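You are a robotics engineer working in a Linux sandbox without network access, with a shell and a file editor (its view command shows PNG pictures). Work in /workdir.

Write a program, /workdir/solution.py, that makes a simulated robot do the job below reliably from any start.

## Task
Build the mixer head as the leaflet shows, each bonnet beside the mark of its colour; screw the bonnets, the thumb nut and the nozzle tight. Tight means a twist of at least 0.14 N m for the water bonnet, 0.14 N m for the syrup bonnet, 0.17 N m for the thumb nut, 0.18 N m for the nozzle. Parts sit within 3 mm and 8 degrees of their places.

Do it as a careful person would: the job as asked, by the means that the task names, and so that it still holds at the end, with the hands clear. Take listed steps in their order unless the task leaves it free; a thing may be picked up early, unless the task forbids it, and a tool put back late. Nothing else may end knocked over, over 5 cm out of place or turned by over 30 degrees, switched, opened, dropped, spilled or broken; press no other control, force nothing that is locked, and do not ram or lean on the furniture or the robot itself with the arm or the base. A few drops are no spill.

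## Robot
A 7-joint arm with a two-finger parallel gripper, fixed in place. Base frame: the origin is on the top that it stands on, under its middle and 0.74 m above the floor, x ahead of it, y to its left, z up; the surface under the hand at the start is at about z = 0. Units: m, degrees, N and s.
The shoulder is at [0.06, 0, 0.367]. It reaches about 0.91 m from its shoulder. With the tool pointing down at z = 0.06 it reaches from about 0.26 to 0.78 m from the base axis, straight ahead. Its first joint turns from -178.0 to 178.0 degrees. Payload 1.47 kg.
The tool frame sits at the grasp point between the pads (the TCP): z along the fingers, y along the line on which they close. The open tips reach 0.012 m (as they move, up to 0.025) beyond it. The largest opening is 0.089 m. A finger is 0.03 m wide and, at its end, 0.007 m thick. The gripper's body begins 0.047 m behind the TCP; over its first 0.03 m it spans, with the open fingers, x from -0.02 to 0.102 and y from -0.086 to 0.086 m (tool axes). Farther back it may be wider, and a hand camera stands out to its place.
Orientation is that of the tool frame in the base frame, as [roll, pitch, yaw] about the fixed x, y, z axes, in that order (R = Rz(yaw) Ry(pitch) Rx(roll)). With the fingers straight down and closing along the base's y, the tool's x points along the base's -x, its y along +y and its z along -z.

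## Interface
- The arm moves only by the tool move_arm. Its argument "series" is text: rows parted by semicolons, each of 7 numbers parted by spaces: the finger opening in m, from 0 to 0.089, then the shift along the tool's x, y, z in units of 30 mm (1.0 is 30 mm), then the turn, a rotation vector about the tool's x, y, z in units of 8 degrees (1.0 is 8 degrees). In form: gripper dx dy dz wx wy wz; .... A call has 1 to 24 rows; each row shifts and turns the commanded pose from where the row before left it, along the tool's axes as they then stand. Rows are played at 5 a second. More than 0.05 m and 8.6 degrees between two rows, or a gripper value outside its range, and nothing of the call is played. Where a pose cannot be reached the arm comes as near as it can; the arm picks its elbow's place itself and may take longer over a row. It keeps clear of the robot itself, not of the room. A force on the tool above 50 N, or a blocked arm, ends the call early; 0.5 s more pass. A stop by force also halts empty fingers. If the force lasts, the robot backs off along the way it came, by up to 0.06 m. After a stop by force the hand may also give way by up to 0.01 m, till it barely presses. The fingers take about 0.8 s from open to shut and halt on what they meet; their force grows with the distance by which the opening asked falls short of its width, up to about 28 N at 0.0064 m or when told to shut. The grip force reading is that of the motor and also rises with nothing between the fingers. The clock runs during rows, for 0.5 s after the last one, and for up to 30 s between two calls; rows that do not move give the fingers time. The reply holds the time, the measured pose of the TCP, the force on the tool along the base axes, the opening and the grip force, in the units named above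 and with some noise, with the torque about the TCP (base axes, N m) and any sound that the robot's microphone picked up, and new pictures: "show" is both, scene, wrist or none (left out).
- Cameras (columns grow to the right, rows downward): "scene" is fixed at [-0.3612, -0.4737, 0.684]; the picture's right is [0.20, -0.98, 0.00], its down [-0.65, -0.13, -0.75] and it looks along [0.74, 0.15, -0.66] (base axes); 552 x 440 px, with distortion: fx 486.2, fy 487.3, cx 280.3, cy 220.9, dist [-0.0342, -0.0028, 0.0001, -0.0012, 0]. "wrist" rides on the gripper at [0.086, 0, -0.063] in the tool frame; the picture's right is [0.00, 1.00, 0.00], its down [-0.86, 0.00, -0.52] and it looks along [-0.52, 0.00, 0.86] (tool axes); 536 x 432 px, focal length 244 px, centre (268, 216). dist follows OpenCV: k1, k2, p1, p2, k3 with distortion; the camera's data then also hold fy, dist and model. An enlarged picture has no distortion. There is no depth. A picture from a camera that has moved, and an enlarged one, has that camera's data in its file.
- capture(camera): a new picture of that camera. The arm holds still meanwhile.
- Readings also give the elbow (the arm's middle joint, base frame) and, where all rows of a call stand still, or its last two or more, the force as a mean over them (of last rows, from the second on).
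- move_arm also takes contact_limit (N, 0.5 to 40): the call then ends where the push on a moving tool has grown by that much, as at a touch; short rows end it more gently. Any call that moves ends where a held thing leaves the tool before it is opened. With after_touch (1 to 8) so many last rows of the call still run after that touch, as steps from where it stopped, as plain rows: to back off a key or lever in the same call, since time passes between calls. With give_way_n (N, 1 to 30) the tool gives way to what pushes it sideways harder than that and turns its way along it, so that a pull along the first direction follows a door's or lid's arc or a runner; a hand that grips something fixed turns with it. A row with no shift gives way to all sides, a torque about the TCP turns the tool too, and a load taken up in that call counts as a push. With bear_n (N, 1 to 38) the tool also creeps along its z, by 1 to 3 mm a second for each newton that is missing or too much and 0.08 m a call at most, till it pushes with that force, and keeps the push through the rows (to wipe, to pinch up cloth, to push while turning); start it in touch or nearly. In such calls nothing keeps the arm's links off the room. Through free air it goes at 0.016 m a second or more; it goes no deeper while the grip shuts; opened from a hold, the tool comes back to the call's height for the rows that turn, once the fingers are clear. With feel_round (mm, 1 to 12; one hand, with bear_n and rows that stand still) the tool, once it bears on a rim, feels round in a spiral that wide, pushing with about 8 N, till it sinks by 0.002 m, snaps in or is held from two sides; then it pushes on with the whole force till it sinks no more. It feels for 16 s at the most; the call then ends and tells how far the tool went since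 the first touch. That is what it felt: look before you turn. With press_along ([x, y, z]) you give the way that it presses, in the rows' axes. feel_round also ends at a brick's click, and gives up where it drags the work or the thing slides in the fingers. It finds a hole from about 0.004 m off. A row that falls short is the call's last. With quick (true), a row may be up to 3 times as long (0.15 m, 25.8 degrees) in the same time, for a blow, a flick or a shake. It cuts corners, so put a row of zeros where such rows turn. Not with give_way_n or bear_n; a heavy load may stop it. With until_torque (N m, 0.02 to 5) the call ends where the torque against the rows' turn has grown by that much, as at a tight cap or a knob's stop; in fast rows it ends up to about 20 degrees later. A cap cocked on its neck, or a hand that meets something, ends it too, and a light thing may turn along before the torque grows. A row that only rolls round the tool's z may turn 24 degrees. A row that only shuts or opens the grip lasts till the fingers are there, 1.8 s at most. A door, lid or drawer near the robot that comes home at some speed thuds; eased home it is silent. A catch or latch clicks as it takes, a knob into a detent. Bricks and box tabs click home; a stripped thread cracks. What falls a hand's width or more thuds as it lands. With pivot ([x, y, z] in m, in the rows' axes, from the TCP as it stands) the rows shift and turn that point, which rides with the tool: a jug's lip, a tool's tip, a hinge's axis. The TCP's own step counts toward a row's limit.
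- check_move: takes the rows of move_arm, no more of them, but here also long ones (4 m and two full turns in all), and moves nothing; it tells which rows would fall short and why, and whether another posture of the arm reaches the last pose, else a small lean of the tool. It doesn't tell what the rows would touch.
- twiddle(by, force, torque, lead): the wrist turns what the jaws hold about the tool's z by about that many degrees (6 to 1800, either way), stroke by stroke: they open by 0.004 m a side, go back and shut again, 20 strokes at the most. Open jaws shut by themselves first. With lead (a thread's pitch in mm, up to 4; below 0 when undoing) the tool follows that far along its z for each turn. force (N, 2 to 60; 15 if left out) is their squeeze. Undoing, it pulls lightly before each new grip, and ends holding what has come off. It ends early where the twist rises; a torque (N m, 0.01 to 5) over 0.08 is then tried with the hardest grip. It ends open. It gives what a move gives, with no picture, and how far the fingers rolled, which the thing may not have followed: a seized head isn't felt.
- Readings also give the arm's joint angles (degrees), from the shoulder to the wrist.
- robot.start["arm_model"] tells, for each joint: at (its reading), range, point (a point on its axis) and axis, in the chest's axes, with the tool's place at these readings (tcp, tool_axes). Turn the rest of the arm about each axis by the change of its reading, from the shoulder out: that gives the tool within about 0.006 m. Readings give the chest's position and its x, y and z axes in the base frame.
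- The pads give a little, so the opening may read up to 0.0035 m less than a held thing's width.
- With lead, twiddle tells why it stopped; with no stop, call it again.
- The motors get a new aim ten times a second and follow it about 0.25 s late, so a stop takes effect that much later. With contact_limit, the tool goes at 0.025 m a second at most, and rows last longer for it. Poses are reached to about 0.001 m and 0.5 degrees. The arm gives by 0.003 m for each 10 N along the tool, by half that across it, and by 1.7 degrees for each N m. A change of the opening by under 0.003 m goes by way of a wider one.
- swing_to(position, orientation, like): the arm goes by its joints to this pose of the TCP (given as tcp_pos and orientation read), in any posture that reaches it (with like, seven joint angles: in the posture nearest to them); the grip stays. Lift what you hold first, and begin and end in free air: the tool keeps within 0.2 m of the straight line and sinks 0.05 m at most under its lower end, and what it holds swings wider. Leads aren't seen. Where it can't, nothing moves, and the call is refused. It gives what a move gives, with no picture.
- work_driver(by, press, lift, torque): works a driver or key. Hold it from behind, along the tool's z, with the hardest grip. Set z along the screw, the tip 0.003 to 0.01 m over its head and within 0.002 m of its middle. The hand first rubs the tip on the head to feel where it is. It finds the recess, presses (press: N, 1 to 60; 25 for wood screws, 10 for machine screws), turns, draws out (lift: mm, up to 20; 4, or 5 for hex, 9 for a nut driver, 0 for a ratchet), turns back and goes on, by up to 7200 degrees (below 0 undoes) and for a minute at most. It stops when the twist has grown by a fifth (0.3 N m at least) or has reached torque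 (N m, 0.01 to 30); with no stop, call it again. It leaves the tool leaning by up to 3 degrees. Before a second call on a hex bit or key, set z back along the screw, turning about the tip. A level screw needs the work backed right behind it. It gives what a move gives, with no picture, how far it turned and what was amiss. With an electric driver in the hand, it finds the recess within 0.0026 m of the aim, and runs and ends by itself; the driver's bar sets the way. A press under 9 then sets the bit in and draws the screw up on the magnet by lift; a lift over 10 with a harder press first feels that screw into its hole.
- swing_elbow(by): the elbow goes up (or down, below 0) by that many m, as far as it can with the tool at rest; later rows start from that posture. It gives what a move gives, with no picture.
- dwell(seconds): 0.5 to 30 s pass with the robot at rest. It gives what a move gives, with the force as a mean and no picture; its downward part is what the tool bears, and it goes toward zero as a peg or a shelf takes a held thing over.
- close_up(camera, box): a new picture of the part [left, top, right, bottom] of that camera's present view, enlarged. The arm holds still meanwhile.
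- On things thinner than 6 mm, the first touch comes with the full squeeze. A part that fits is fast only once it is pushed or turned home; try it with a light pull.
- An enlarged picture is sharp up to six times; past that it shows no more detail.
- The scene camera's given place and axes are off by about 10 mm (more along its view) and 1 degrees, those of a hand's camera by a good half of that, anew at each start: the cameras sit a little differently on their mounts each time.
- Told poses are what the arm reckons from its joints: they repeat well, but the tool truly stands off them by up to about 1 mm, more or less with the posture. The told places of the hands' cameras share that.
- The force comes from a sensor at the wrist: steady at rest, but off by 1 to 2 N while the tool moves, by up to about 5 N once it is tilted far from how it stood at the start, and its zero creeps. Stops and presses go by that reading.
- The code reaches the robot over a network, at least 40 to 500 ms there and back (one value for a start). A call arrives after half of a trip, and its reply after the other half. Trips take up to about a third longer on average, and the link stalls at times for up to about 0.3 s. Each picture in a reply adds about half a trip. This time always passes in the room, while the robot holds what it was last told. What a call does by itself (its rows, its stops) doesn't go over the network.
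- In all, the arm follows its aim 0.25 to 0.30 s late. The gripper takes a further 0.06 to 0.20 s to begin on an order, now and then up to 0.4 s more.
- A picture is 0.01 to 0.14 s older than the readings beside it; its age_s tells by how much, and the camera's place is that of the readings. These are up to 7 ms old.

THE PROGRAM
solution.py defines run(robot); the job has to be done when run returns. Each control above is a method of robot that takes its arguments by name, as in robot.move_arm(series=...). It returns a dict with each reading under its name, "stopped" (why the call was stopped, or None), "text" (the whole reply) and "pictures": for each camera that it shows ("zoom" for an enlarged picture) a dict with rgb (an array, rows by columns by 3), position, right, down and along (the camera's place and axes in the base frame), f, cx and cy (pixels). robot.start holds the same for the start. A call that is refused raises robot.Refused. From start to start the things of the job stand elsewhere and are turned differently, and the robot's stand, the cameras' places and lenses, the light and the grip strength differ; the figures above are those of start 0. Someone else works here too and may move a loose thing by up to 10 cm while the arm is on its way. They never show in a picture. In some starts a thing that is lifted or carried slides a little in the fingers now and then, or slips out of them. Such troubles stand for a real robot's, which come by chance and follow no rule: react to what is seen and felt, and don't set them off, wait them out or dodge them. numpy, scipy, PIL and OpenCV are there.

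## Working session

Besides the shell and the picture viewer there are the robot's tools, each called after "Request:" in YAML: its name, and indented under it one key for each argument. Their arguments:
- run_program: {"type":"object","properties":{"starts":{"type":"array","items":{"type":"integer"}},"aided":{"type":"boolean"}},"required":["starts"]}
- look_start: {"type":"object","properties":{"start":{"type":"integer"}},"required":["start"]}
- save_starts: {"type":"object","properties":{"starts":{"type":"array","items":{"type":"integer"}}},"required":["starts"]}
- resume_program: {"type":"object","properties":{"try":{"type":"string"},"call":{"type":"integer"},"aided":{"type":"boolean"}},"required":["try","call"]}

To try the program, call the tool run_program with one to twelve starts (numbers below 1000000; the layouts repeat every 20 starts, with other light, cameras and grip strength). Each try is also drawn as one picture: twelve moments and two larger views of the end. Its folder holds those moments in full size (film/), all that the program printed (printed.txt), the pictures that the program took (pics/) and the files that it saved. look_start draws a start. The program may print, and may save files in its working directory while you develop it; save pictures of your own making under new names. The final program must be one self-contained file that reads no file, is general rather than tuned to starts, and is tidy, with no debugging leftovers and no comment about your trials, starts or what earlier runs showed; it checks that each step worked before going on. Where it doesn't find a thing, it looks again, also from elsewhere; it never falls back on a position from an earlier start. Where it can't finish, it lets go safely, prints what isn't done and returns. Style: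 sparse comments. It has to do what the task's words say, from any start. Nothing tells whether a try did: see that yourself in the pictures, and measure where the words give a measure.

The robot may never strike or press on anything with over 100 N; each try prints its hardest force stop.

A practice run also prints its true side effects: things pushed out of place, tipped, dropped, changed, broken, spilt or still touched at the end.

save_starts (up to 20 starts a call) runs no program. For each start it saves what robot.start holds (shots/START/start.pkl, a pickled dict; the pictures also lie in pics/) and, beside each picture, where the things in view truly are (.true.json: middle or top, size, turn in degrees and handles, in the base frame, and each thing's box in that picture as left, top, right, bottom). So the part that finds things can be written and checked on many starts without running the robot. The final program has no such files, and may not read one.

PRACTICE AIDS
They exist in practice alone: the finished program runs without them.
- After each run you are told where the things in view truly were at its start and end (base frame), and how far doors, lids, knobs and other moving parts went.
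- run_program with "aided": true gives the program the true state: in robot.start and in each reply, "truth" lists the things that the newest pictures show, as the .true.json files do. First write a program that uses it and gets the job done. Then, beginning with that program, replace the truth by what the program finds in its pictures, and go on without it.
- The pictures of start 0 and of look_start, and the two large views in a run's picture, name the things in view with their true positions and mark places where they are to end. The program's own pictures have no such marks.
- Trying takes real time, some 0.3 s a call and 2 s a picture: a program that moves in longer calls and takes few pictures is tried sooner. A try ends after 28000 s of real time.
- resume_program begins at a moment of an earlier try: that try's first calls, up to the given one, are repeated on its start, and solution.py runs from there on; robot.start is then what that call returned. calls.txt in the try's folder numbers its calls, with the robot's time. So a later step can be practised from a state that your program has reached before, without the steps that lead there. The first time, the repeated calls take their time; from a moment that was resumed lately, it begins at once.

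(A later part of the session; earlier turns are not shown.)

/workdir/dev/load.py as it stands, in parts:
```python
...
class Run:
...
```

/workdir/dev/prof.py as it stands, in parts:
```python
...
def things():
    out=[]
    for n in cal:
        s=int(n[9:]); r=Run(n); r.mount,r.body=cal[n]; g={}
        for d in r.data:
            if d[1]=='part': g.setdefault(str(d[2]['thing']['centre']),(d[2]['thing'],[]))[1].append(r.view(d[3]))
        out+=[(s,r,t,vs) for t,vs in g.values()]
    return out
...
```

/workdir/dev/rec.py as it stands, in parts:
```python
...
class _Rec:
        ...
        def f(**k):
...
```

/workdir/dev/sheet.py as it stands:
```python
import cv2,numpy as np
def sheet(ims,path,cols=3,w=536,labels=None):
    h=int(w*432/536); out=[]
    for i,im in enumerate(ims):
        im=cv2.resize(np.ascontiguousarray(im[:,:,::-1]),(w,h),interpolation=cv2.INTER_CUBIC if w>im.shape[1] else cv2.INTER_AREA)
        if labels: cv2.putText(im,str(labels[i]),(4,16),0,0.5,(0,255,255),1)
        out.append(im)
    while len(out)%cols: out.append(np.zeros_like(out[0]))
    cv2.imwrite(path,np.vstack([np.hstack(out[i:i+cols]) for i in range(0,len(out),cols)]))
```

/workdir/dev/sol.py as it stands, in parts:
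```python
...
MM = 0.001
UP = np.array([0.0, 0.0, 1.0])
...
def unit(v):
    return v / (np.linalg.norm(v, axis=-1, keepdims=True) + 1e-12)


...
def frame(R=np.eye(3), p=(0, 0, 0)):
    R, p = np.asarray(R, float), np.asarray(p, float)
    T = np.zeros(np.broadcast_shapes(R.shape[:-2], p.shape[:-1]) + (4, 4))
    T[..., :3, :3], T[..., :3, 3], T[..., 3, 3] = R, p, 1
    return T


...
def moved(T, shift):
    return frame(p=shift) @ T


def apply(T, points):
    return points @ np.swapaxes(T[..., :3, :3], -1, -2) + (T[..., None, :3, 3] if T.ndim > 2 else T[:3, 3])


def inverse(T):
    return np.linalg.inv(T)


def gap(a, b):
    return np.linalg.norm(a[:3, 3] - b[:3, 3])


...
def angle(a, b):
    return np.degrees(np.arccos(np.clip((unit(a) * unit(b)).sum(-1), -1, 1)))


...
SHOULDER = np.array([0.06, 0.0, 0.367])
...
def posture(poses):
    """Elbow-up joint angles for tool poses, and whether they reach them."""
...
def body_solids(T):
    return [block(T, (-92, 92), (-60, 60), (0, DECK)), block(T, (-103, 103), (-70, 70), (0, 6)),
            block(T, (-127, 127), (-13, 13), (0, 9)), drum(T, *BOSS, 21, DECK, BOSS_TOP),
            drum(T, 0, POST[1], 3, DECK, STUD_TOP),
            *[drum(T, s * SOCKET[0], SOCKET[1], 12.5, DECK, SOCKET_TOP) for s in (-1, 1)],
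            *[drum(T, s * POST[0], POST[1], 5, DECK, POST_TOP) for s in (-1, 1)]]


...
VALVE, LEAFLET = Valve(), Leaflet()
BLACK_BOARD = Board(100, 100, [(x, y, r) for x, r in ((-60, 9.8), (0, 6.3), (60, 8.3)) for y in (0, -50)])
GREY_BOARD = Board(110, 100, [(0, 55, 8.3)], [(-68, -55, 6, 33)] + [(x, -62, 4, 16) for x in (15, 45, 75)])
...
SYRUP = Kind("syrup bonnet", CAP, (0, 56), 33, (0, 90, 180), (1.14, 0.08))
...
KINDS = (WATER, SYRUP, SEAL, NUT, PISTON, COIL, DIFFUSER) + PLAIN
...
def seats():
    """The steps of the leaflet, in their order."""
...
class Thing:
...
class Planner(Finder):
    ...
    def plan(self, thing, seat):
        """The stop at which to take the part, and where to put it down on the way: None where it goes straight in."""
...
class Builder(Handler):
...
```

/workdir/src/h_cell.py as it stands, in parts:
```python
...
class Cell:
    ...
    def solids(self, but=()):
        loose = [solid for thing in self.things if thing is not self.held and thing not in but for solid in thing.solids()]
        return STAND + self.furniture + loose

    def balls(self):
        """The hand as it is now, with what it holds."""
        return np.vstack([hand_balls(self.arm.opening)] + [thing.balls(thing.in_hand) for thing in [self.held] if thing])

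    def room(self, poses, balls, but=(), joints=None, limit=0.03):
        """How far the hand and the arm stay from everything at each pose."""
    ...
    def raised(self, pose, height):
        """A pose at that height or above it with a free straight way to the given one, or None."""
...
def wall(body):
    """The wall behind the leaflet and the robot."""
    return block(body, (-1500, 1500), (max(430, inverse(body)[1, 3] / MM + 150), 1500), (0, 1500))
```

Request:
run_program:
  starts: [100,101,102,103,105,106,107,108,109,110,112,113]
  aided: true

```text
start 100: the program ran to its end; ended at 794 s after 490 calls; force stops 0; side effects: none; picture: runs/015_start100/film.png
truly, at the start (base frame, m): ceramic sleeve middle [0.3, -0.399, 0.017], turned -120.0 degrees; flow piston middle [-0.015, -0.267, 0.022], turned 167.0 degrees; spring middle [0.269, -0.343, 0.01], turned 169.0 degrees; solenoid coil middle [0.694, -0.17, 0.027], turned 19.0 degrees; ceramic sleeve middle [0.177, -0.418, 0.017], turned 133.0 degrees; flow piston middle [-0.032, -0.227, 0.022], turned -83.0 degrees; spring middle [0.358, -0.061, 0.01], turned 5.0 degrees; solenoid coil middle [0.578, -0.415, 0.015], turned -34.0 degrees; coil yoke middle [0.683, -0.234, 0.022], turned 19.0 degrees; nozzle seal middle [0.574, -0.263, 0.023], turned 19.0 degrees; diffuser middle [0.743, -0.409, 0.021], turned 28.0 degrees; water bonnet middle [0.148, -0.338, 0.041], turned -102.0 degrees; syrup bonnet middle [0.275, -0.213, 0.017], turned -146.0 degrees; thumb nut middle [0.63, -0.418, 0.008], turned -43.0 degrees; nozzle middle [0.334, -0.156, 0.035], turned -62.0 degrees; nozzle parts board middle [0.623, -0.189, 0.01], turned 19.0 degrees
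truly, at the end (base frame, m): solenoid coil middle [0.694, -0.17, 0.027], turned 19.0 degrees; ceramic sleeve middle [0.467, -0.275, 0.045], turned 180.0 degrees; flow piston middle [0.466, -0.275, 0.058], turned 3.0 degrees; spring middle [0.467, -0.275, 0.081], turned -9.0 degrees; solenoid coil middle [0.578, -0.415, 0.015], turned -34.0 degrees; coil yoke middle [0.683, -0.234, 0.022], turned 19.0 degrees; nozzle seal middle [0.574, -0.263, 0.023], turned 19.0 degrees; diffuser middle [0.743, -0.409, 0.021], turned 28.0 degrees; water bonnet middle [0.334, -0.275, 0.069], turned -69.0 degrees; syrup bonnet middle [0.275, -0.213, 0.017], turned -148.0 degrees; thumb nut middle [0.63, -0.418, 0.008], turned -43.0 degrees; nozzle middle [0.334, -0.156, 0.035], turned -62.0 degrees; nozzle parts board middle [0.623, -0.189, 0.01], turned 19.0 degrees; regulator parts board middle [0.13, -0.275, 0.006], turned 0.0 degrees; mixer head leaflet middle [0.385, 0.101, 0.133], turned 3.0 degrees
While clearing up: no clear way
Not done: syrup bonnet, coil, coil, yoke, thumb nut, seal, diffuser, nozzle
real 1290 cpu 88 pics 141

start 101: the program ran to its end; ended at 1198 s after 565 calls; force stops 0; side effects: none; picture: runs/015_start101/film.png
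truly, at the start (base frame, m): ceramic sleeve middle [0.288, -0.238, 0.017], turned 168.0 degrees; flow piston middle [0.181, 0.102, 0.022], turned 11.0 degrees; spring middle [0.341, 0.308, 0.01], turned -101.0 degrees; solenoid coil middle [0.622, 0.098, 0.015], turned 142.0 degrees; ceramic sleeve middle [0.34, -0.18, 0.017], turned 104.0 degrees; flow piston middle [0.17, -0.155, 0.022], turned 158.0 degrees; spring middle [0.296, 0.196, 0.01], turned 159.0 degrees; solenoid coil middle [0.636, 0.455, 0.027], turned 47.0 degrees; coil yoke middle [0.698, 0.438, 0.022], turned 47.0 degrees; nozzle seal middle [0.615, 0.361, 0.023], turned 47.0 degrees; diffuser middle [0.7, 0.184, 0.021], turned 164.0 degrees; water bonnet middle [0.322, -0.088, 0.041], turned -30.0 degrees; syrup bonnet middle [0.344, 0.043, 0.029], turned 138.0 degrees; thumb nut middle [0.63, 0.544, 0.02], turned 137.0 degrees; nozzle middle [0.523, 0.101, 0.035], turned -174.0 degrees; regulator parts board middle [0.286, -0.032, 0.006], turned 45.0 degrees
truly, at the end (base frame, m): solenoid coil middle [0.418, 0.185, 0.055], turned 167.0 degrees; solenoid coil middle [0.452, 0.218, 0.055], turned 75.0 degrees; coil yoke middle [0.435, 0.201, 0.072], turned 45.0 degrees; nozzle seal middle [0.48, 0.156, 0.043], turned 56.0 degrees; diffuser middle [0.481, 0.156, 0.061], turned 162.0 degrees; water bonnet middle [0.431, 0.112, 0.069], turned 1.0 degrees; syrup bonnet middle [0.524, 0.206, 0.069], turned 88.0 degrees; thumb nut middle [0.435, 0.202, 0.082], turned 108.0 degrees; nozzle middle [0.48, 0.156, 0.08], turned -142.0 degrees; regulator parts board middle [0.286, -0.032, 0.006], turned 45.0 degrees; mixer head leaflet middle [0.231, 0.445, 0.133], turned 51.0 degrees; nozzle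 parts board middle [0.622, 0.448, 0.01], turned 47.0 degrees
The mixer head is built and tight.
real 1910 cpu 51 pics 144

start 102: the program ran to its end; ended at 911 s after 828 calls; force stops 0; side effects: none; picture: runs/015_start102/film.png
truly, at the start (base frame, m): ceramic sleeve middle [0.129, -0.638, 0.017], turned -120.0 degrees; flow piston middle [0.415, -0.432, 0.022], turned -162.0 degrees; spring middle [0.195, -0.258, 0.01], turned 92.0 degrees; solenoid coil middle [0.415, -0.174, 0.015], turned 25.0 degrees; ceramic sleeve middle [0.416, -0.585, 0.017], turned -141.0 degrees; flow piston middle [0.411, -0.657, 0.022], turned 118.0 degrees; spring middle [0.371, -0.449, 0.01], turned -5.0 degrees; solenoid coil middle [0.131, -0.278, 0.015], turned -147.0 degrees; coil yoke middle [0.326, -0.067, 0.022], turned 94.0 degrees; nozzle seal middle [0.327, -0.181, 0.023], turned 94.0 degrees; diffuser middle [0.157, -0.39, 0.021], turned -66.0 degrees; water bonnet middle [0.13, -0.705, 0.029], turned -84.0 degrees; syrup bonnet middle [0.156, -0.548, 0.017], turned 42.0 degrees; thumb nut middle [0.217, 0.044, 0.008], turned -139.0 degrees; nozzle middle [0.42, -0.042, 0.035], turned -7.0 degrees; nozzle parts board middle [0.268, -0.117, 0.01], turned 94.0 degrees
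truly, at the end (base frame, m): solenoid coil middle [0.215, -0.377, 0.055], turned -26.0 degrees; solenoid coil middle [0.215, -0.425, 0.055], turned -151.0 degrees; coil yoke middle [0.215, -0.401, 0.072], turned 90.0 degrees; nozzle seal middle [0.327, -0.181, 0.023], turned 94.0 degrees; diffuser middle [0.157, -0.39, 0.021], turned -66.0 degrees; water bonnet middle [0.275, -0.466, 0.069], turned -58.0 degrees; syrup bonnet middle [0.275, -0.334, 0.069], turned 104.0 degrees; thumb nut middle [0.225, 0.045, 0.008], turned -140.0 degrees; nozzle middle [0.42, -0.042, 0.035], turned -7.0 degrees; nozzle parts board middle [0.268, -0.117, 0.01], turned 94.0 degrees; regulator parts board middle [0.275, -0.67, 0.006], turned 90.0 degrees
While clearing up: no clear way
Not done: thumb nut, seal, diffuser, nozzle
real 1514 cpu 57 pics 145

start 103: the program ran to its end; ended at 1313 s after 629 calls; force stops 0; side effects: none; picture: runs/015_start103/film.png
truly, at the start (base frame, m): ceramic sleeve middle [0.422, -0.31, 0.017], turned 59.0 degrees; flow piston middle [0.323, -0.446, 0.022], turned 50.0 degrees; spring middle [0.085, -0.573, 0.01], turned -125.0 degrees; solenoid coil middle [0.424, -0.204, 0.015], turned -145.0 degrees; ceramic sleeve middle [0.213, -0.42, 0.017], turned -32.0 degrees; flow piston middle [0.369, -0.226, 0.022], turned 101.0 degrees; spring middle [0.085, -0.325, 0.01], turned -151.0 degrees; solenoid coil middle [0.12, -0.181, 0.015], turned -116.0 degrees; coil yoke middle [0.321, 0.054, 0.022], turned 90.0 degrees; nozzle seal middle [0.314, -0.059, 0.023], turned 90.0 degrees; diffuser middle [0.204, 0.008, 0.025], turned 90.0 degrees; water bonnet middle [0.195, -0.729, 0.029], turned 22.0 degrees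; syrup bonnet middle [0.131, -0.57, 0.029], turned -97.0 degrees; thumb nut middle [0.414, 0.029, 0.008], turned -113.0 degrees; nozzle middle [0.344, -0.318, 0.038], turned -103.0 degrees; nozzle parts board middle [0.259, 0.008, 0.01], turned 90.0 degrees
truly, at the end (base frame, m): solenoid coil middle [0.215, -0.277, 0.055], turned 176.0 degrees; solenoid coil middle [0.215, -0.325, 0.055], turned -102.0 degrees; coil yoke middle [0.215, -0.301, 0.072], turned -90.0 degrees; nozzle seal middle [0.279, -0.3, 0.043], turned 49.0 degrees; diffuser middle [0.279, -0.3, 0.061], turned 31.0 degrees; water bonnet middle [0.275, -0.366, 0.069], turned -73.0 degrees; syrup bonnet middle [0.275, -0.234, 0.069], turned -64.0 degrees; thumb nut middle [0.215, -0.3, 0.082], turned 138.0 degrees; nozzle middle [0.279, -0.3, 0.08], turned -166.0 degrees; mixer head leaflet middle [-0.081, -0.363, 0.133], turned 90.0 degrees; regulator parts board middle [0.279, -0.61, 0.006], turned 91.0 degrees; nozzle parts board middle [0.259, 0.008, 0.01], turned 90.0 degrees
The mixer head is built and tight.
real 2010 cpu 74 pics 179

start 105: the program ran to its end; ended at 1300 s after 601 calls; force stops 0; side effects: none; picture: runs/015_start105/film.png
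truly, at the start (base frame, m): ceramic sleeve middle [0.409, -0.551, 0.017], turned 111.0 degrees; flow piston middle [0.42, -0.498, 0.022], turned -114.0 degrees; spring middle [0.201, -0.42, 0.01], turned 174.0 degrees; solenoid coil middle [0.464, -0.123, 0.015], turned 161.0 degrees; ceramic sleeve middle [0.214, -0.483, 0.009], turned -89.0 degrees; flow piston middle [0.291, -0.544, 0.007], turned -159.0 degrees; spring middle [0.199, -0.731, 0.01], turned 170.0 degrees; solenoid coil middle [0.292, -0.121, 0.027], turned 64.0 degrees; coil yoke middle [0.357, -0.119, 0.022], turned 64.0 degrees; nozzle seal middle [0.301, -0.218, 0.023], turned 64.0 degrees; diffuser middle [0.462, -0.261, 0.021], turned 134.0 degrees; water bonnet middle [0.186, -0.619, 0.029], turned -175.0 degrees; syrup bonnet middle [0.254, -0.593, 0.041], turned -41.0 degrees; thumb nut middle [0.26, -0.039, 0.02], turned 154.0 degrees; nozzle middle [0.477, -0.393, 0.035], turned 140.0 degrees; nozzle parts board middle [0.281, -0.132, 0.01], turned 64.0 degrees
truly, at the end (base frame, m): solenoid coil middle [0.263, -0.375, 0.055], turned 122.0 degrees; solenoid coil middle [0.263, -0.425, 0.055], turned 29.0 degrees; coil yoke middle [0.264, -0.401, 0.072], turned -90.0 degrees; nozzle seal middle [0.328, -0.399, 0.043], turned 44.0 degrees; diffuser middle [0.328, -0.4, 0.061], turned 108.0 degrees; water bonnet middle [0.323, -0.466, 0.069], turned -158.0 degrees; syrup bonnet middle [0.323, -0.334, 0.069], turned -10.0 degrees; thumb nut middle [0.263, -0.4, 0.082], turned 63.0 degrees; nozzle middle [0.327, -0.4, 0.08], turned 102.0 degrees; nozzle parts board middle [0.281, -0.132, 0.01], turned 64.0 degrees; mixer head leaflet middle [-0.016, -0.487, 0.133], turned 101.0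 degrees; regulator parts board middle [0.335, -0.688, 0.006], turned 90.0 degrees
The mixer head is built and tight.
real 1917 cpu 57 pics 157

start 106: the program ran to its end; ended at 1163 s after 650 calls; force stops 0; side effects: none; picture: runs/015_start106/film.png
truly, at the start (base frame, m): ceramic sleeve middle [0.362, 0.133, 0.017], turned 138.0 degrees; flow piston middle [0.244, 0.189, 0.022], turned 27.0 degrees; spring middle [0.62, 0.181, 0.01], turned -135.0 degrees; solenoid coil middle [0.884, 0.075, 0.027], turned 8.0 degrees; ceramic sleeve middle [0.448, 0.241, 0.017], turned -62.0 degrees; flow piston middle [0.204, -0.118, 0.022], turned 100.0 degrees; spring middle [0.565, -0.075, 0.01], turned -126.0 degrees; solenoid coil middle [0.482, -0.087, 0.015], turned -55.0 degrees; coil yoke middle [0.862, 0.014, 0.022], turned 8.0 degrees; nozzle seal middle [0.749, 0.005, 0.023], turned 8.0 degrees; diffuser middle [0.513, 0.173, 0.021], turned -7.0 degrees; water bonnet middle [0.362, -0.065, 0.029], turned 167.0 degrees; syrup bonnet middle [0.353, 0.085, 0.023], turned -136.0 degrees; thumb nut middle [0.547, -0.045, 0.012], turned -26.0 degrees; nozzle middle [0.734, 0.109, 0.047], turned 98.0 degrees; mixer head leaflet middle [0.413, 0.372, 0.133], turned 1.0 degrees
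truly, at the end (base frame, m): solenoid coil middle [0.524, 0.085, 0.055], turned -13.0 degrees; solenoid coil middle [0.476, 0.085, 0.055], turned -35.0 degrees; coil yoke middle [0.501, 0.085, 0.072], turned 0.0 degrees; nozzle seal middle [0.5, 0.022, 0.043], turned 74.0 degrees; diffuser middle [0.501, 0.021, 0.061], turned -29.0 degrees; water bonnet middle [0.434, 0.025, 0.069], turned -174.0 degrees; syrup bonnet middle [0.566, 0.025, 0.069], turned -127.0 degrees; thumb nut middle [0.5, 0.085, 0.082], turned -175.0 degrees; nozzle middle [0.5, 0.021, 0.08], turned 77.0 degrees; mixer head leaflet middle [0.413, 0.372, 0.133], turned 1.0 degrees; regulator parts board middle [0.23, 0.025, 0.006], turned 0.0 degrees; nozzle parts board middle [0.809, 0.069, 0.01], turned 8.0 degrees
The mixer head is built and tight.
real 1874 cpu 73 pics 166

start 107: the program ran to its end; ended at 1088 s after 634 calls; force stops 0; side effects: none; picture: runs/015_start107/film.png
truly, at the start (base frame, m): ceramic sleeve middle [0.101, -0.196, 0.017], turned 110.0 degrees; flow piston middle [0.527, -0.353, 0.022], turned 109.0 degrees; spring middle [0.445, -0.376, 0.01], turned -127.0 degrees; solenoid coil middle [0.868, -0.213, 0.027], turned -5.0 degrees; ceramic sleeve middle [0.444, -0.089, 0.017], turned -133.0 degrees; flow piston middle [0.306, -0.366, 0.022], turned 10.0 degrees; spring middle [0.184, -0.336, 0.01], turned -158.0 degrees; solenoid coil middle [0.537, -0.107, 0.015], turned 112.0 degrees; coil yoke middle [0.833, -0.267, 0.022], turned -5.0 degrees; nozzle seal middle [0.721, -0.251, 0.023], turned -5.0 degrees; diffuser middle [0.607, -0.343, 0.021], turned 103.0 degrees; water bonnet middle [0.162, -0.071, 0.017], turned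 56.0 degrees; syrup bonnet middle [0.29, -0.147, 0.041], turned -55.0 degrees; thumb nut middle [0.873, -0.148, 0.02], turned 85.0 degrees; nozzle middle [0.452, -0.293, 0.038], turned 114.0 degrees; regulator parts board middle [0.294, -0.195, 0.006], turned 1.0 degrees
truly, at the end (base frame, m): solenoid coil middle [0.574, -0.165, 0.055], turned 12.0 degrees; solenoid coil middle [0.527, -0.165, 0.055], turned 121.0 degrees; coil yoke middle [0.55, -0.165, 0.072], turned 0.0 degrees; nozzle seal middle [0.55, -0.229, 0.043], turned 18.0 degrees; diffuser middle [0.55, -0.229, 0.061], turned 111.0 degrees; water bonnet middle [0.484, -0.225, 0.069], turned 65.0 degrees; syrup bonnet middle [0.616, -0.225, 0.069], turned -24.0 degrees; thumb nut middle [0.55, -0.165, 0.082], turned 42.0 degrees; nozzle middle [0.55, -0.229, 0.08], turned 162.0 degrees; nozzle parts board middle [0.793, -0.202, 0.01], turned -5.0 degrees; mixer head leaflet middle [0.683, 0.088, 0.133], turned -15.0 degrees; regulator parts board middle [0.294, -0.195, 0.006], turned 1.0 degrees
The mixer head is built and tight.
real 1758 cpu 60 pics 164

start 108: the program ran to its end; ended at 793 s after 545 calls; force stops 0; side effects: none; picture: runs/015_start108/film.png
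truly, at the start (base frame, m): ceramic sleeve middle [0.631, -0.103, 0.017], turned -53.0 degrees; flow piston middle [0.571, -0.212, 0.022], turned -52.0 degrees; spring middle [0.612, -0.062, 0.01], turned 163.0 degrees; solenoid coil middle [0.217, 0.198, 0.027], turned 116.0 degrees; ceramic sleeve middle [0.548, 0.052, 0.017], turned 32.0 degrees; flow piston middle [0.539, -0.052, 0.022], turned 114.0 degrees; spring middle [0.546, -0.236, 0.01], turned -74.0 degrees; solenoid coil middle [0.243, 0.144, 0.027], turned 116.0 degrees; coil yoke middle [0.281, 0.195, 0.022], turned 116.0 degrees; nozzle seal middle [0.324, 0.09, 0.023], turned 116.0 degrees; diffuser middle [0.195, 0.104, 0.025], turned 116.0 degrees; water bonnet middle [0.661, -0.4, 0.041], turned -50.0 degrees; syrup bonnet middle [0.578, -0.404, 0.016], turned -42.0 degrees; thumb nut middle [0.158, 0.17, 0.02], turned -154.0 degrees; nozzle middle [0.308, -0.123, 0.035], turned 119.0 degrees; mixer head leaflet middle [0.338, -0.393, 0.133], turned 141.0 degrees
truly, at the end (base frame, m): flow piston middle [0.43, -0.042, 0.058], turned -33.0 degrees; spring middle [0.43, -0.042, 0.081], turned 156.0 degrees; solenoid coil middle [0.217, 0.198, 0.027], turned 116.0 degrees; ceramic sleeve middle [0.43, -0.041, 0.045], turned 13.0 degrees; solenoid coil middle [0.243, 0.144, 0.027], turned 116.0 degrees; coil yoke middle [0.281, 0.195, 0.022], turned 116.0 degrees; nozzle seal middle [0.324, 0.09, 0.023], turned 116.0 degrees; diffuser middle [0.195, 0.104, 0.025], turned 116.0 degrees; water bonnet middle [0.524, -0.135, 0.069], turned -36.0 degrees; syrup bonnet middle [0.552, 0.05, 0.016], turned -135.0 degrees; thumb nut middle [0.158, 0.17, 0.02], turned -154.0 degrees; nozzle middle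 [0.308, -0.123, 0.035], turned 119.0 degrees; mixer head leaflet middle [0.338, -0.393, 0.133], turned 141.0 degrees; regulator parts board middle [0.7, -0.313, 0.006], turned 139.0 degrees; nozzle parts board middle [0.245, 0.128, 0.01], turned 116.0 degrees
Not done: syrup bonnet, coil, coil, yoke, thumb nut, seal, diffuser, nozzle
real 1322 cpu 75 pics 151

start 109: the program ran to its end; ended at 1081 s after 561 calls; force stops 1, the hardest at 50 N; side effects: none; picture: runs/015_start109/film.png
truly, at the start (base frame, m): ceramic sleeve middle [0.037, -0.316, 0.017], turned -43.0 degrees; flow piston middle [0.149, -0.033, 0.022], turned 39.0 degrees; spring middle [0.536, -0.33, 0.01], turned -57.0 degrees; solenoid coil middle [0.834, -0.122, 0.027], turned 11.0 degrees; ceramic sleeve middle [0.46, -0.051, 0.017], turned -93.0 degrees; flow piston middle [0.417, -0.082, 0.022], turned -155.0 degrees; spring middle [0.286, -0.37, 0.01], turned 16.0 degrees; solenoid coil middle [0.504, -0.119, 0.015], turned 86.0 degrees; coil yoke middle [0.815, -0.183, 0.022], turned 11.0 degrees; nozzle seal middle [0.702, -0.197, 0.023], turned 11.0 degrees; diffuser middle [0.591, -0.268, 0.021], turned -127.0 degrees; water bonnet middle [0.318, -0.323, 0.017], turned 103.0 degrees; syrup bonnet middle [0.311, -0.16, 0.017], turned 25.0 degrees; thumb nut middle [0.822, -0.058, 0.02], turned 101.0 degrees; nozzle middle [0.712, -0.38, 0.035], turned 51.0 degrees; mixer head leaflet middle [0.479, 0.141, 0.133], turned -7.0 degrees
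truly, at the end (base frame, m): solenoid coil middle [0.475, -0.165, 0.055], turned 5.0 degrees; solenoid coil middle [0.427, -0.165, 0.055], turned -30.0 degrees; coil yoke middle [0.45, -0.164, 0.072], turned 0.0 degrees; nozzle seal middle [0.451, -0.229, 0.043], turned 24.0 degrees; diffuser middle [0.451, -0.229, 0.061], turned -137.0 degrees; water bonnet middle [0.384, -0.225, 0.069], turned -83.0 degrees; syrup bonnet middle [0.516, -0.225, 0.069], turned 131.0 degrees; thumb nut middle [0.45, -0.165, 0.082], turned 168.0 degrees; nozzle middle [0.45, -0.229, 0.08], turned -81.0 degrees; regulator parts board middle [0.18, -0.225, 0.006], turned 0.0 degrees; mixer head leaflet middle [0.479, 0.141, 0.133], turned -7.0 degrees; nozzle parts board middle [0.759, -0.131, 0.01], turned 11.0 degrees
The mixer head is built and tight.
real 1720 cpu 50 pics 142

start 110: the program ran to its end; ended at 1228 s after 605 calls; force stops 2, the hardest at 50 N; side effects: none; picture: runs/015_start110/film.png
truly, at the start (base frame, m): ceramic sleeve middle [0.438, -0.443, 0.009], turned -44.0 degrees; flow piston middle [0.419, -0.547, 0.022], turned -109.0 degrees; spring middle [0.253, -0.618, 0.01], turned -26.0 degrees; solenoid coil middle [0.371, -0.255, 0.015], turned 71.0 degrees; ceramic sleeve middle [0.479, -0.463, 0.017], turned -162.0 degrees; flow piston middle [0.22, -0.557, 0.022], turned -147.0 degrees; spring middle [0.253, -0.536, 0.01], turned 51.0 degrees; solenoid coil middle [0.064, -0.266, 0.027], turned 132.0 degrees; coil yoke middle [0.087, -0.206, 0.022], turned 132.0 degrees; nozzle seal middle [0.157, -0.295, 0.023], turned 132.0 degrees; diffuser middle [0.256, -0.261, 0.021], turned -25.0 degrees; water bonnet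 middle [0.58, -0.666, 0.041], turned -120.0 degrees; syrup bonnet middle [0.361, -0.654, 0.029], turned -51.0 degrees; thumb nut middle [-0.024, -0.265, 0.02], turned -138.0 degrees; nozzle middle [0.079, -0.365, 0.047], turned -138.0 degrees
truly, at the end (base frame, m): solenoid coil middle [0.311, -0.502, 0.055], turned 53.0 degrees; solenoid coil middle [0.276, -0.467, 0.055], turned 180.0 degrees; coil yoke middle [0.294, -0.484, 0.072], turned 135.0 degrees; nozzle seal middle [0.338, -0.439, 0.043], turned 160.0 degrees; diffuser middle [0.339, -0.439, 0.061], turned -31.0 degrees; water bonnet middle [0.383, -0.489, 0.069], turned -125.0 degrees; syrup bonnet middle [0.289, -0.395, 0.069], turned -40.0 degrees; thumb nut middle [0.294, -0.484, 0.082], turned -128.0 degrees; nozzle middle [0.339, -0.439, 0.08], turned -130.0 degrees; regulator parts board middle [0.56, -0.623, 0.006], turned 148.0 degrees; mixer head leaflet middle [0.03, -0.65, 0.133], turned 138.0 degrees; nozzle parts board middle [0.071, -0.281, 0.01], turned 132.0 degrees
The mixer head is built and tight.
real 1859 cpu 59 pics 164

start 112: the program ran to its end; ended at 1191 s after 558 calls; force stops 0; side effects: none; picture: runs/015_start112/film.png
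truly, at the start (base frame, m): ceramic sleeve middle [0.691, -0.165, 0.017], turned 38.0 degrees; flow piston middle [0.431, -0.302, 0.022], turned 105.0 degrees; spring middle [0.619, -0.123, 0.01], turned 158.0 degrees; solenoid coil middle [0.245, 0.079, 0.027], turned 150.0 degrees; ceramic sleeve middle [0.65, -0.153, 0.017], turned -72.0 degrees; flow piston middle [0.706, -0.223, 0.022], turned -100.0 degrees; spring middle [0.799, -0.252, 0.01], turned -166.0 degrees; solenoid coil middle [0.514, -0.012, 0.015], turned -55.0 degrees; coil yoke middle [0.299, 0.113, 0.022], turned 150.0 degrees; nozzle seal middle [0.394, 0.051, 0.023], turned 150.0 degrees; diffuser middle [0.28, -0.011, 0.025], turned 150.0 degrees; water bonnet middle [0.574, -0.436, 0.029], turned -129.0 degrees; syrup bonnet middle [0.532, -0.407, 0.016], turned 137.0 degrees; thumb nut middle [0.212, 0.022, 0.02], turned -120.0 degrees; nozzle middle [0.378, -0.238, 0.035], turned 20.0 degrees; nozzle parts board middle [0.307, 0.037, 0.01], turned 150.0 degrees
truly, at the end (base frame, m): solenoid coil middle [0.419, -0.185, 0.055], turned 97.0 degrees; solenoid coil middle [0.452, -0.219, 0.055], turned -85.0 degrees; coil yoke middle [0.435, -0.201, 0.072], turned 135.0 degrees; nozzle seal middle [0.48, -0.156, 0.043], turned 119.0 degrees; diffuser middle [0.481, -0.157, 0.061], turned 139.0 degrees; water bonnet middle [0.524, -0.206, 0.069], turned -107.0 degrees; syrup bonnet middle [0.431, -0.112, 0.069], turned 105.0 degrees; thumb nut middle [0.435, -0.201, 0.082], turned 170.0 degrees; nozzle middle [0.48, -0.156, 0.08], turned 3.0 degrees; mixer head leaflet middle [0.242, -0.382, 0.133], turned 142.0 degrees; regulator parts board middle [0.668, -0.35, 0.006], turned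 135.0 degrees; nozzle parts board middle [0.307, 0.037, 0.01], turned 150.0 degrees
The mixer head is built and tight.
real 1787 cpu 52 pics 146

start 113: the program ran to its end; ended at 1149 s after 580 calls; force stops 0; side effects: none; picture: runs/015_start113/film.png
truly, at the start (base frame, m): ceramic sleeve middle [0.813, -0.205, 0.017], turned -144.0 degrees; flow piston middle [0.775, -0.393, 0.022], turned -29.0 degrees; spring middle [0.41, -0.207, 0.01], turned -108.0 degrees; solenoid coil middle [0.404, 0.18, 0.015], turned 47.0 degrees; ceramic sleeve middle [0.492, -0.368, 0.017], turned 145.0 degrees; flow piston middle [0.604, -0.133, 0.022], turned -175.0 degrees; spring middle [0.674, -0.085, 0.01], turned 148.0 degrees; solenoid coil middle [0.328, 0.263, 0.015], turned -145.0 degrees; coil yoke middle [0.303, 0.172, 0.022], turned 135.0 degrees; nozzle seal middle [0.378, 0.087, 0.023], turned 135.0 degrees; diffuser middle [0.253, 0.057, 0.025], turned 135.0 degrees; water bonnet middle [0.612, -0.295, 0.041], turned -162.0 degrees; syrup bonnet middle [0.481, -0.288, 0.029], turned 46.0 degrees; thumb nut middle [0.196, 0.106, 0.02], turned -135.0 degrees; nozzle middle [0.526, 0.045, 0.035], turned 18.0 degrees; nozzle parts board middle [0.291, 0.096, 0.01], turned 135.0 degrees
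truly, at the end (base frame, m): solenoid coil middle [0.453, -0.148, 0.055], turned -2.0 degrees; solenoid coil middle [0.418, -0.113, 0.055], turned 134.0 degrees; coil yoke middle [0.435, -0.13, 0.072], turned 135.0 degrees; nozzle seal middle [0.48, -0.085, 0.043], turned 101.0 degrees; diffuser middle [0.481, -0.085, 0.061], turned 107.0 degrees; water bonnet middle [0.524, -0.135, 0.069], turned -147.0 degrees; syrup bonnet middle [0.431, -0.042, 0.069], turned 70.0 degrees; thumb nut middle [0.435, -0.131, 0.082], turned 149.0 degrees; nozzle middle [0.48, -0.085, 0.08], turned -11.0 degrees; nozzle parts board middle [0.291, 0.096, 0.01], turned 135.0 degrees; regulator parts board middle [0.682, -0.283, 0.006], turned 132.0 degrees; mixer head leaflet middle [0.246, -0.381, 0.133], turned 140.0 degrees
The mixer head is built and tight.
real 1891 cpu 55 pics 154
```

```bash
cd /workdir && python3 dev/tr.py 015 100 22; python3 dev/tr.py 015 102 16;  python3 dev/tr.py 015 108 22
```

```text
## 015_start100 felt 1
104/p38  stop: stopped in row 6: the held thing left the tool; the commanded pose is now the measured one
104/p38 TROUBLE piston the arm was stopped: stopped in row 6: the held thing left the tool; the commanded pose is now the measured on
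106/p38 hunt ['piston']
273/p85 TROUBLE syrup bonnet no clear way
## 015_start102 felt 4
384/p13 views 9 of 10
384/p13 calibrated 6 [-0.66 -6.79 5.73] [ 255.06 -400.81] 90.22 0.34
520/p55 hold spring 0.20 0.25 SLID [ 0. -0.5 2.2] 5.25 open 14.10
677/p91 hold coil 0.21 0.31 SLID [-0.57 -0.66 1.03] 0.08 open 30.30
699/p98 TROUBLE coil the coil is not where it was
705/p100 inspect coil 0.01 [-14.34 -3.11 0.12] tilt 90.00 z 15.41
705/p100 hunt ['coil']
779/p123 hold thumb nut 0.48 0.64 SLID [-0.51 -0.81 1.58] 1.53 open 23.10
779/p123 TROUBLE thumb nut no clear way
## 015_start108 felt 0
247/p79 plan syrup bonnet 12.94 75.00 park 90
266/p82 parked syrup bonnet 1.23
280/p85 TROUBLE syrup bonnet no clear way
```

```bash
cd /workdir && sed -n '/===== syrup/,$p' runs/015_start100/trace.txt | cut -c1-150 | head -12; echo; sed -n '/===== syrup/,$p' runs/015_start108/trace.txt | cut -c1-150 | head -20; echo; sed -n '/===== thumb/,$p' runs/015_start102/trace.txt | cut -c1-150 | head -9; grep -E "REFUSED|via" runs/015_start102/trace.txt | cut -c1-60 | awk '{print $2,$4}' | uniq -c | head -20;  cat > dev/st.py <<'E'
"""st.py RUN from to : calls with joints"""
from load import *
import sys
r=Run(sys.argv[1]); k=0
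for l in r.log:
    if l[0] in('call','refused'):
        k+=1
        if int(sys.argv[2])<=k<=int(sys.argv[3]):
            if l[0]=='refused': print(k,'REF',np.round(l[2]['like']),np.array(l[2]['position']))
            elif 'tcp_pos' in l[3]:
                s=l[3]; T=frame(Rotation.from_euler('xyz',s['orientation'],degrees=True).as_matrix(),s['tcp_pos'])
                print(k,l[1][:5],(T[:3,3]*1000).round(1),'tilt %.0f'%angle(T[:3,2],-UP),np.round(s['joint angles']).astype(int),'w%.1f'%(s['opening']*1000),np.array(s['wrist_force']).round(),(s['stopped'] or '')[8:70])
E
cd dev; python3 st.py 015_start100 268 276; python3 st.py 015_start108 275 283; python3 st.py 015_start102 774 783
```

```text
[261 p82 438s] ===== syrup bonnet
[266 p84 446s] inspect syrup bonnet 0.90 [-3.99 -3.14  0.19] tilt 89.89 z 16.07
[267 p85 446s] plan syrup bonnet 5.57 75.00 None
[273 p85 456s] TROUBLE syrup bonnet no clear way
[278 p87 465s] inspect syrup bonnet 0.91 [-0.08 -0.02  0.05] tilt 89.91 z 16.13
[279 p88 465s] plan syrup bonnet 5.60 75.00 None
[285 p88 475s] TROUBLE syrup bonnet no clear way
[290 p90 484s] inspect syrup bonnet 0.90 [0.05 0.08 0.17] tilt 89.91 z 16.30
[291 p91 484s] plan syrup bonnet 5.58 75.00 None
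[297 p91 493s] TROUBLE syrup bonnet no clear way
[302 p93 503s] inspect syrup bonnet 0.90 [-0.08 -0.11  0.1 ] tilt 89.91 z 16.40
[303 p94 503s] plan syrup bonnet 5.61 75.00 None

[242 p76 375s] ===== syrup bonnet
[246 p78 381s] inspect syrup bonnet 0.81 [-0.39 -0.13  0.52] tilt 89.88 z 16.40
[247 p79 381s] plan syrup bonnet 12.94 75.00 park 90
[252 p80 389s] hover syrup bonnet 0.81 [-0.03 -0.45 -0.  ]
[256 p80 395s] shut -1.10 [-0.02 -0.52  0.29] [ 0.  -0.6 -0.8]
[258 p81 397s] hold syrup bonnet 0.70 0.70  [-0.29  0.49 -0.  ] 0.00 open 31.90
[263 p82 405s] hold syrup bonnet 0.68 0.67  [0.   0.08 0.02] 0.00 open 31.90
[266 p82 410s] parked syrup bonnet 1.23
[273 p84 421s] inspect syrup bonnet 0.83 [ 0.34  0.78 -0.5 ] tilt 89.66 z 15.91
[274 p85 421s] plan syrup bonnet 2.05 30.00 None
[280 p85 428s] TROUBLE syrup bonnet no clear way
[285 p87 437s] inspect syrup bonnet 0.87 [ 0.15 -0.12  0.08] tilt 89.60 z 15.96
[286 p88 437s] plan syrup bonnet 2.01 30.00 None
[292 p88 444s] TROUBLE syrup bonnet no clear way
[297 p90 453s] inspect syrup bonnet 0.84 [0.07 0.05 0.26] tilt 89.88 z 16.37
[298 p91 453s] plan syrup bonnet 1.98 30.00 None
[304 p91 461s] TROUBLE syrup bonnet no clear way
[309 p93 470s] inspect syrup bonnet 0.88 [-0.24 -0.07 -0.1 ] tilt 89.65 z 16.15
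[310 p94 470s] plan syrup bonnet 1.99 30.00 None
[316 p94 477s] TROUBLE syrup bonnet no clear way

[763 p118 842s] ===== thumb nut
[767 p120 848s] inspect thumb nut 0.94 [ 0.04  0.18 -1.08] tilt 1.69 z -1.07
[768 p121 848s] plan thumb nut 1.82 15.00 None
[773 p122 856s] hover thumb nut 0.80 [-2.81 -0.69  0.  ]
[777 p122 862s] shut -1.40 [ 0.01 -0.6   0.4 ] [0.2 0.2 0.2]
[779 p123 864s] hold thumb nut 0.48 0.64 SLID [-0.51 -0.81  1.58] 1.53 open 23.10
[779 p123 864s] TROUBLE thumb nut no clear way
[781 p124 866s] hold thumb nut 0.71 0.71  [-0.   -0.01 -0.  ] 0.00 open 23.10
[781 p124 866s] TROUBLE thumb nut no clear way
    216 p7 REFUSED
      1 p81 REFUSED
      1 p81 via
268 move_ [ 279.2 -203.   124.4] tilt 0 [-43  -5   0 164   0  21  17] w42.8 [-0.  0.  0.] 
269 move_ [ 279.2 -202.8  140.4] tilt 0 [-42  -9   0 164   0  25  17] w42.8 [-0.  0. -0.] 
270 move_ [ 278.7 -202.9  180. ] tilt 0 [-42 -18   0 162   0  35  17] w42.8 [-1.  0. -0.] 
271 move_ [ 279.4 -203.3  230.7] tilt 0 [-42 -26  -1 159   0  47  17] w42.8 [-0.  0. -0.] 
272 move_ [ 308.4 -230.2  299.5] tilt 0 [-42 -24  -1 145   0  59  17] w42.8 [-0.  0.  0.] 
273 move_ [ 308.5 -229.6  399.3] tilt 0 [-41 -28  -1 131  -1  76  18] w42.8 [-1.  0. -0.] 
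274 move_ [ 308.7 -229.9  399.5] tilt 0 [-41 -28  -1 131  -1  76  18] w42.8 [-0.  0. -0.] 
275 swing [ 277.8 -218.1  124.7] tilt 0 [-47  -3   2 162   0  21 155] w42.8 [-1.  0. -0.] 
275 move_ [548.2  42.7 124.3] tilt 0 [  4  23   1 124   0  33   5] w42.5 [ 0. -0. -0.] 
276 move_ [547.8  42.9 140.1] tilt 0 [  4  21   1 124   0  35   5] w42.5 [ 0. -0. -0.] 
277 move_ [547.9  42.8 180.4] tilt 0 [  4  16   1 123   0  41   5] w42.5 [ 0. -0.  0.] 
278 move_ [547.3  42.2 229.8] tilt 0 [  4  11   1 121   0  48   5] w42.5 [ 0. -0. -0.] 
279 move_ [547.9  42.4 299.8] tilt 0 [  4   5   1 115   0  60   5] w42.5 [ 0. -0. -0.] 
280 move_ [547.7  42.5 399.4] tilt 0 [  4   2   1 103   0  75   5] w42.5 [ 0. -0. -1.] 
281 move_ [547.8  42.5 399.3] tilt 0 [  4   2   1 103   0  75   5] w42.5 [ 0. -0. -1.] 
282 swing [556.8  54.7 123.9] tilt 0 [   4   24    2  122   -1   34 -153] w42.5 [ 0. -0. -0.] 
774 move_ [223.6  45.7  83. ] tilt 17 [ 17  -5  -2 174   0  27  -1] w33.9 [0. 0. 0.] 
775 move_ [217.2  43.7  36. ] tilt 17 [ 17  12  -1 173   2  12  -2] w33.9 [0. 0. 0.] 
776 move_ [216.5  43.3  30. ] tilt 17 [ 16  14   0 172   2  10  -2] w33.9 [-0.  0.  0.] 
777 move_ [216.5  43.3  30. ] tilt 17 [ 16  14   0 172   2  10  -2] w23.1 [0. 0. 0.] 
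778 move_ [224.4  45.   90.2] tilt 17 [ 17  -7  -2 174  -1  30  -1] w23.1 [ 0.  0. -0.] 
780 move_ [224.4  45.1  90.1] tilt 17 [ 17  -7  -2 174  -1  30  -1] w23.1 [ 0.  0. -0.] 
782 move_ [224.4  45.1  90.1] tilt 17 [ 17  -7  -2 174  -1  30  -1] w23.1 [ 0.  0. -0.] 
```

```bash
cd /workdir/dev && cat > state.py <<'E'
"""rebuild a Builder at a call of a logged (aided) run"""
from load import *
import json
class Fake:
    class Refused(Exception): pass
def builder(name,call):
    r=Run(name); f=Fake(); j=json.load(open(r.dir+'/pics/000_wrist.json')); p0={k:np.array(v) if isinstance(v,list) else v for k,v in j.items()}; p0['rgb']=np.zeros((432,536,3),np.uint8)
    f.start=dict(r.start,pictures={'wrist':p0}); b=Builder(f); b.body=r.body; b.mount=r.mount; K={k.name:k for k in KINDS}
    k=0; boards=[]; leaf=None; S=seats(); si=-1
    for l in r.log:
        if l[0] in('call','refused'):
            k+=1
            if k>call: break
            if l[0]=='call' and 'tcp_pos' in l[3]: b.arm.state=l[3]
        if l[0]=='data':
            d=l[2]
            if l[1]=='tied': b.native.pose=d['native']
            if l[1]=='board': boards.append(d['board'])
            if l[1]=='leaflet': leaf=d['leaflet']
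            if l[1] in('found','inspect','hover','hold','seated','parked'):
                kind=K[d['kind']]; same=[t for t in b.things if t.kind is kind]
                if l[1]=='found' and len(same)<kind.count: b.things.append(Thing(kind,d['pose'],True)); continue
                t=b.held if b.held and b.held.kind is kind else min(same,key=lambda t:gap(t.pose,d['pose'])); t.pose=d['pose']
                if l[1]=='hold': b.held=t; t.in_hand=inverse(b.arm.pose)@t.pose
                if l[1] in('seated','parked'): b.held=None; t.fitted=l[1]=='seated'
    b.arm.aim=b.arm.pose; b.supports=body_solids(b.body)[:3]
    for board,pose in zip((BLACK_BOARD,GREY_BOARD),boards[-2:]):
        b.supports+=board.solids(pose); b.holes+=[(apply(pose,np.array([x,y,0])*MM),rr*MM) for x,y,rr in board.holes]
    b.furniture=b.supports+body_solids(b.body)[3:]+LEAFLET.solids(leaf)+[wall(b.body)]
    for s in S: s.body=b.body
    return r,b,S
E
cat > t19.py <<'E'
from state import *
def why(b,goal):
    print('goal',goal[:3,3],posture(goal)[0][0].round(),'low',(apply(goal,b.balls()[:,:3])[:,2]-b.balls()[:,3]).min().round(3),'room',b.room(goal[None],b.balls(),joints=posture(goal)[0]).round(4))
    for h in (.14,.18,.23):
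        inward = unit((SHOULDER - goal[:3, 3]) * [1, 1, 0]); out=[]
        for aside in (0, 0.03, -0.04, 0.07, -0.1):
            poses=np.array([moved(goal,s*(UP*(h-goal[2,3])+inward*aside)) for s in np.linspace(0,1,25)]); q,ok=posture(poses); room=b.room(poses,b.balls(),joints=q)
            out.append('%d/%.4f'%(ok.sum(),room.min()))
        print(h,out,b.raised(goal,h) is not None, q[-1].round())
for name,call,seat in (('015_start100',268,7),('015_start108',275,7)):
    r,b,S=builder(name,call); t=[t for t in b.things if t.kind is SYRUP][0]; stop,tg=b.plan(t,S[seat]); print(stop.way); why(b,moved(stop.tool,stop.way))
r,b,S=builder('015_start102',779); why(b,b.arm.aim)
E
OMP_NUM_THREADS=1 timeout 300 python3 t19.py; python3 st.py 015_start102 14 24 | cut -c1-120;  python3 st.py 015_start102 372 386 | cut -c1-120
```

```text
[0.   0.   0.06]
goal [ 0.26 -0.2   0.09] [-73.  11.  -0. 173. -53. -23.  37.] low 0.063 room [0.01]
0.14 ['21/-0.0251', '17/-0.0309', '18/0.0012', '2/-0.0848', '18/0.0114'] False [-41.   2.  -0. 155.  67.  11. -48.]
0.18 ['12/-0.0200', '9/-0.0551', '23/-0.0054', '7/-0.1014', '20/0.0131'] False [-44.  -7.  -0. 158.  45.  16. -28.]
0.23 ['7/-0.0569', '7/-0.0672', '22/-0.0142', '6/-0.1231', '23/0.0036'] False [-47. -17.  -0. 158.  29.  25. -14.]
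[0.   0.   0.06]
goal [0.53 0.07 0.09] [ 40.  58.   0. 114.  89. -59.  -8.] low 0.063 room [0.03]
0.14 ['13/0.0300', '14/0.0289', '10/0.0234', '14/0.0260', '7/0.0300'] False [ 32.  52.   0. 111.  67. -55.   3.]
0.18 ['8/0.0300', '9/0.0300', '7/0.0300', '12/0.0145', '6/0.0300'] False [ 33.  50.   0. 105. -26.  38. 120.]
0.23 ['14/0.0300', '14/0.0281', '13/0.0300', '16/0.0300', '10/0.0300'] False [ 23.  23.   0. 118. -85.  54. 133.]
goal [0.22 0.04 0.09] [ 15.  -7.   0. 174.  -0.  30.  -1.] low 0.061 room [-0.]
0.14 ['3/-0.0061', '0/-0.0229', '24/-0.0000', '0/-0.0603', '24/-0.0000'] False [ 15.  -3.   0. 155.  -0.  45.  -1.]
0.18 ['13/-0.0061', '0/-0.0154', '24/-0.0000', '0/-0.0451', '24/-0.0000'] False [ 15. -10.   0. 153.  -0.  54.  -1.]
0.23 ['17/-0.0061', '6/-0.0120', '24/-0.0007', '0/-0.0606', '24/-0.0000'] False [ 15. -17.   0. 150.  -0.  64.  -1.]
15 REF [ -80.  -36.   -0.  156.   10.   72. -144.] [ 0.14 -0.22  0.28]
16 swing [ 147.2 -310.7  285.6] tilt 14 [ -79  -22   -3  146   14   62 -120] w88.8 [-0.  1.  0.] 
17 REF [ -80.  -36.   -0.  156.   10.   72. -144.] [ 0.14 -0.22  0.28]
18 swing [ 145.2 -263.9  284.4] tilt 15 [ -76  -29   -5  151   10   67 -130] w88.8 [-0.  0. -0.] 
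19 REF [ -80.  -36.   -0.  156.   10.   72. -144.] [ 0.14 -0.22  0.28]
20 swing [ 142.5 -242.   281.9] tilt 15 [ -74  -33   -5  153    9   69 -135] w88.8 [0. 0. 0.] 
21 REF [ -80.  -36.   -0.  156.   10.   72. -144.] [ 0.14 -0.22  0.28]
22 REF [ -80.  -36.   -0.  156.   10.   72. -144.] [ 0.14 -0.22  0.28]
23 swing [ 141.3 -230.3  281.1] tilt 15 [ -74  -35   -6  155    8   70 -138] w88.8 [0. 0. 0.] 
24 REF [ -80.  -36.   -0.  156.   10.   72. -144.] [ 0.14 -0.22  0.28]
372 REF [ -77.  -37.   -2.  137.    7.   89. -140.] [ 0.14 -0.24  0.39]
373 swing [ 300.9 -672.9  247. ] tilt 42 [-68  34   0 100  47   7 -52] w88.8 [-0.  0.  0.] 
375 swing [ 353.3 -585.4  279.3] tilt 15 [-64  28  -1  91  10  48 -31] w88.8 [0. 0. 0.] 
377 swing [ 348.6 -399.5  278.7] tilt 15 [-59   2   0 125  18  46 -70] w88.8 [-0.  0.  1.] 
379 swing [ 346.5 -213.6  279. ] tilt 15 [-42 -20  -2 146  18  53 -95] w88.8 [-0.  0.  0.] 
381 swing [249.9 -52.4 250.3] tilt 36 [ -25  -17    2  148    7   84 -132] w88.8 [0. 0. 0.] 
383 swing [350.5 -21.9 279. ] tilt 15 [ -14  -24    2  147   13   68 -139] w88.8 [0. 0. 0.] 
385 swing [ 371.7 -450.5  134.9] tilt 0 [-54  30  -1 110   1  40 -56] w88.8 [0. 0. 0.] 
```

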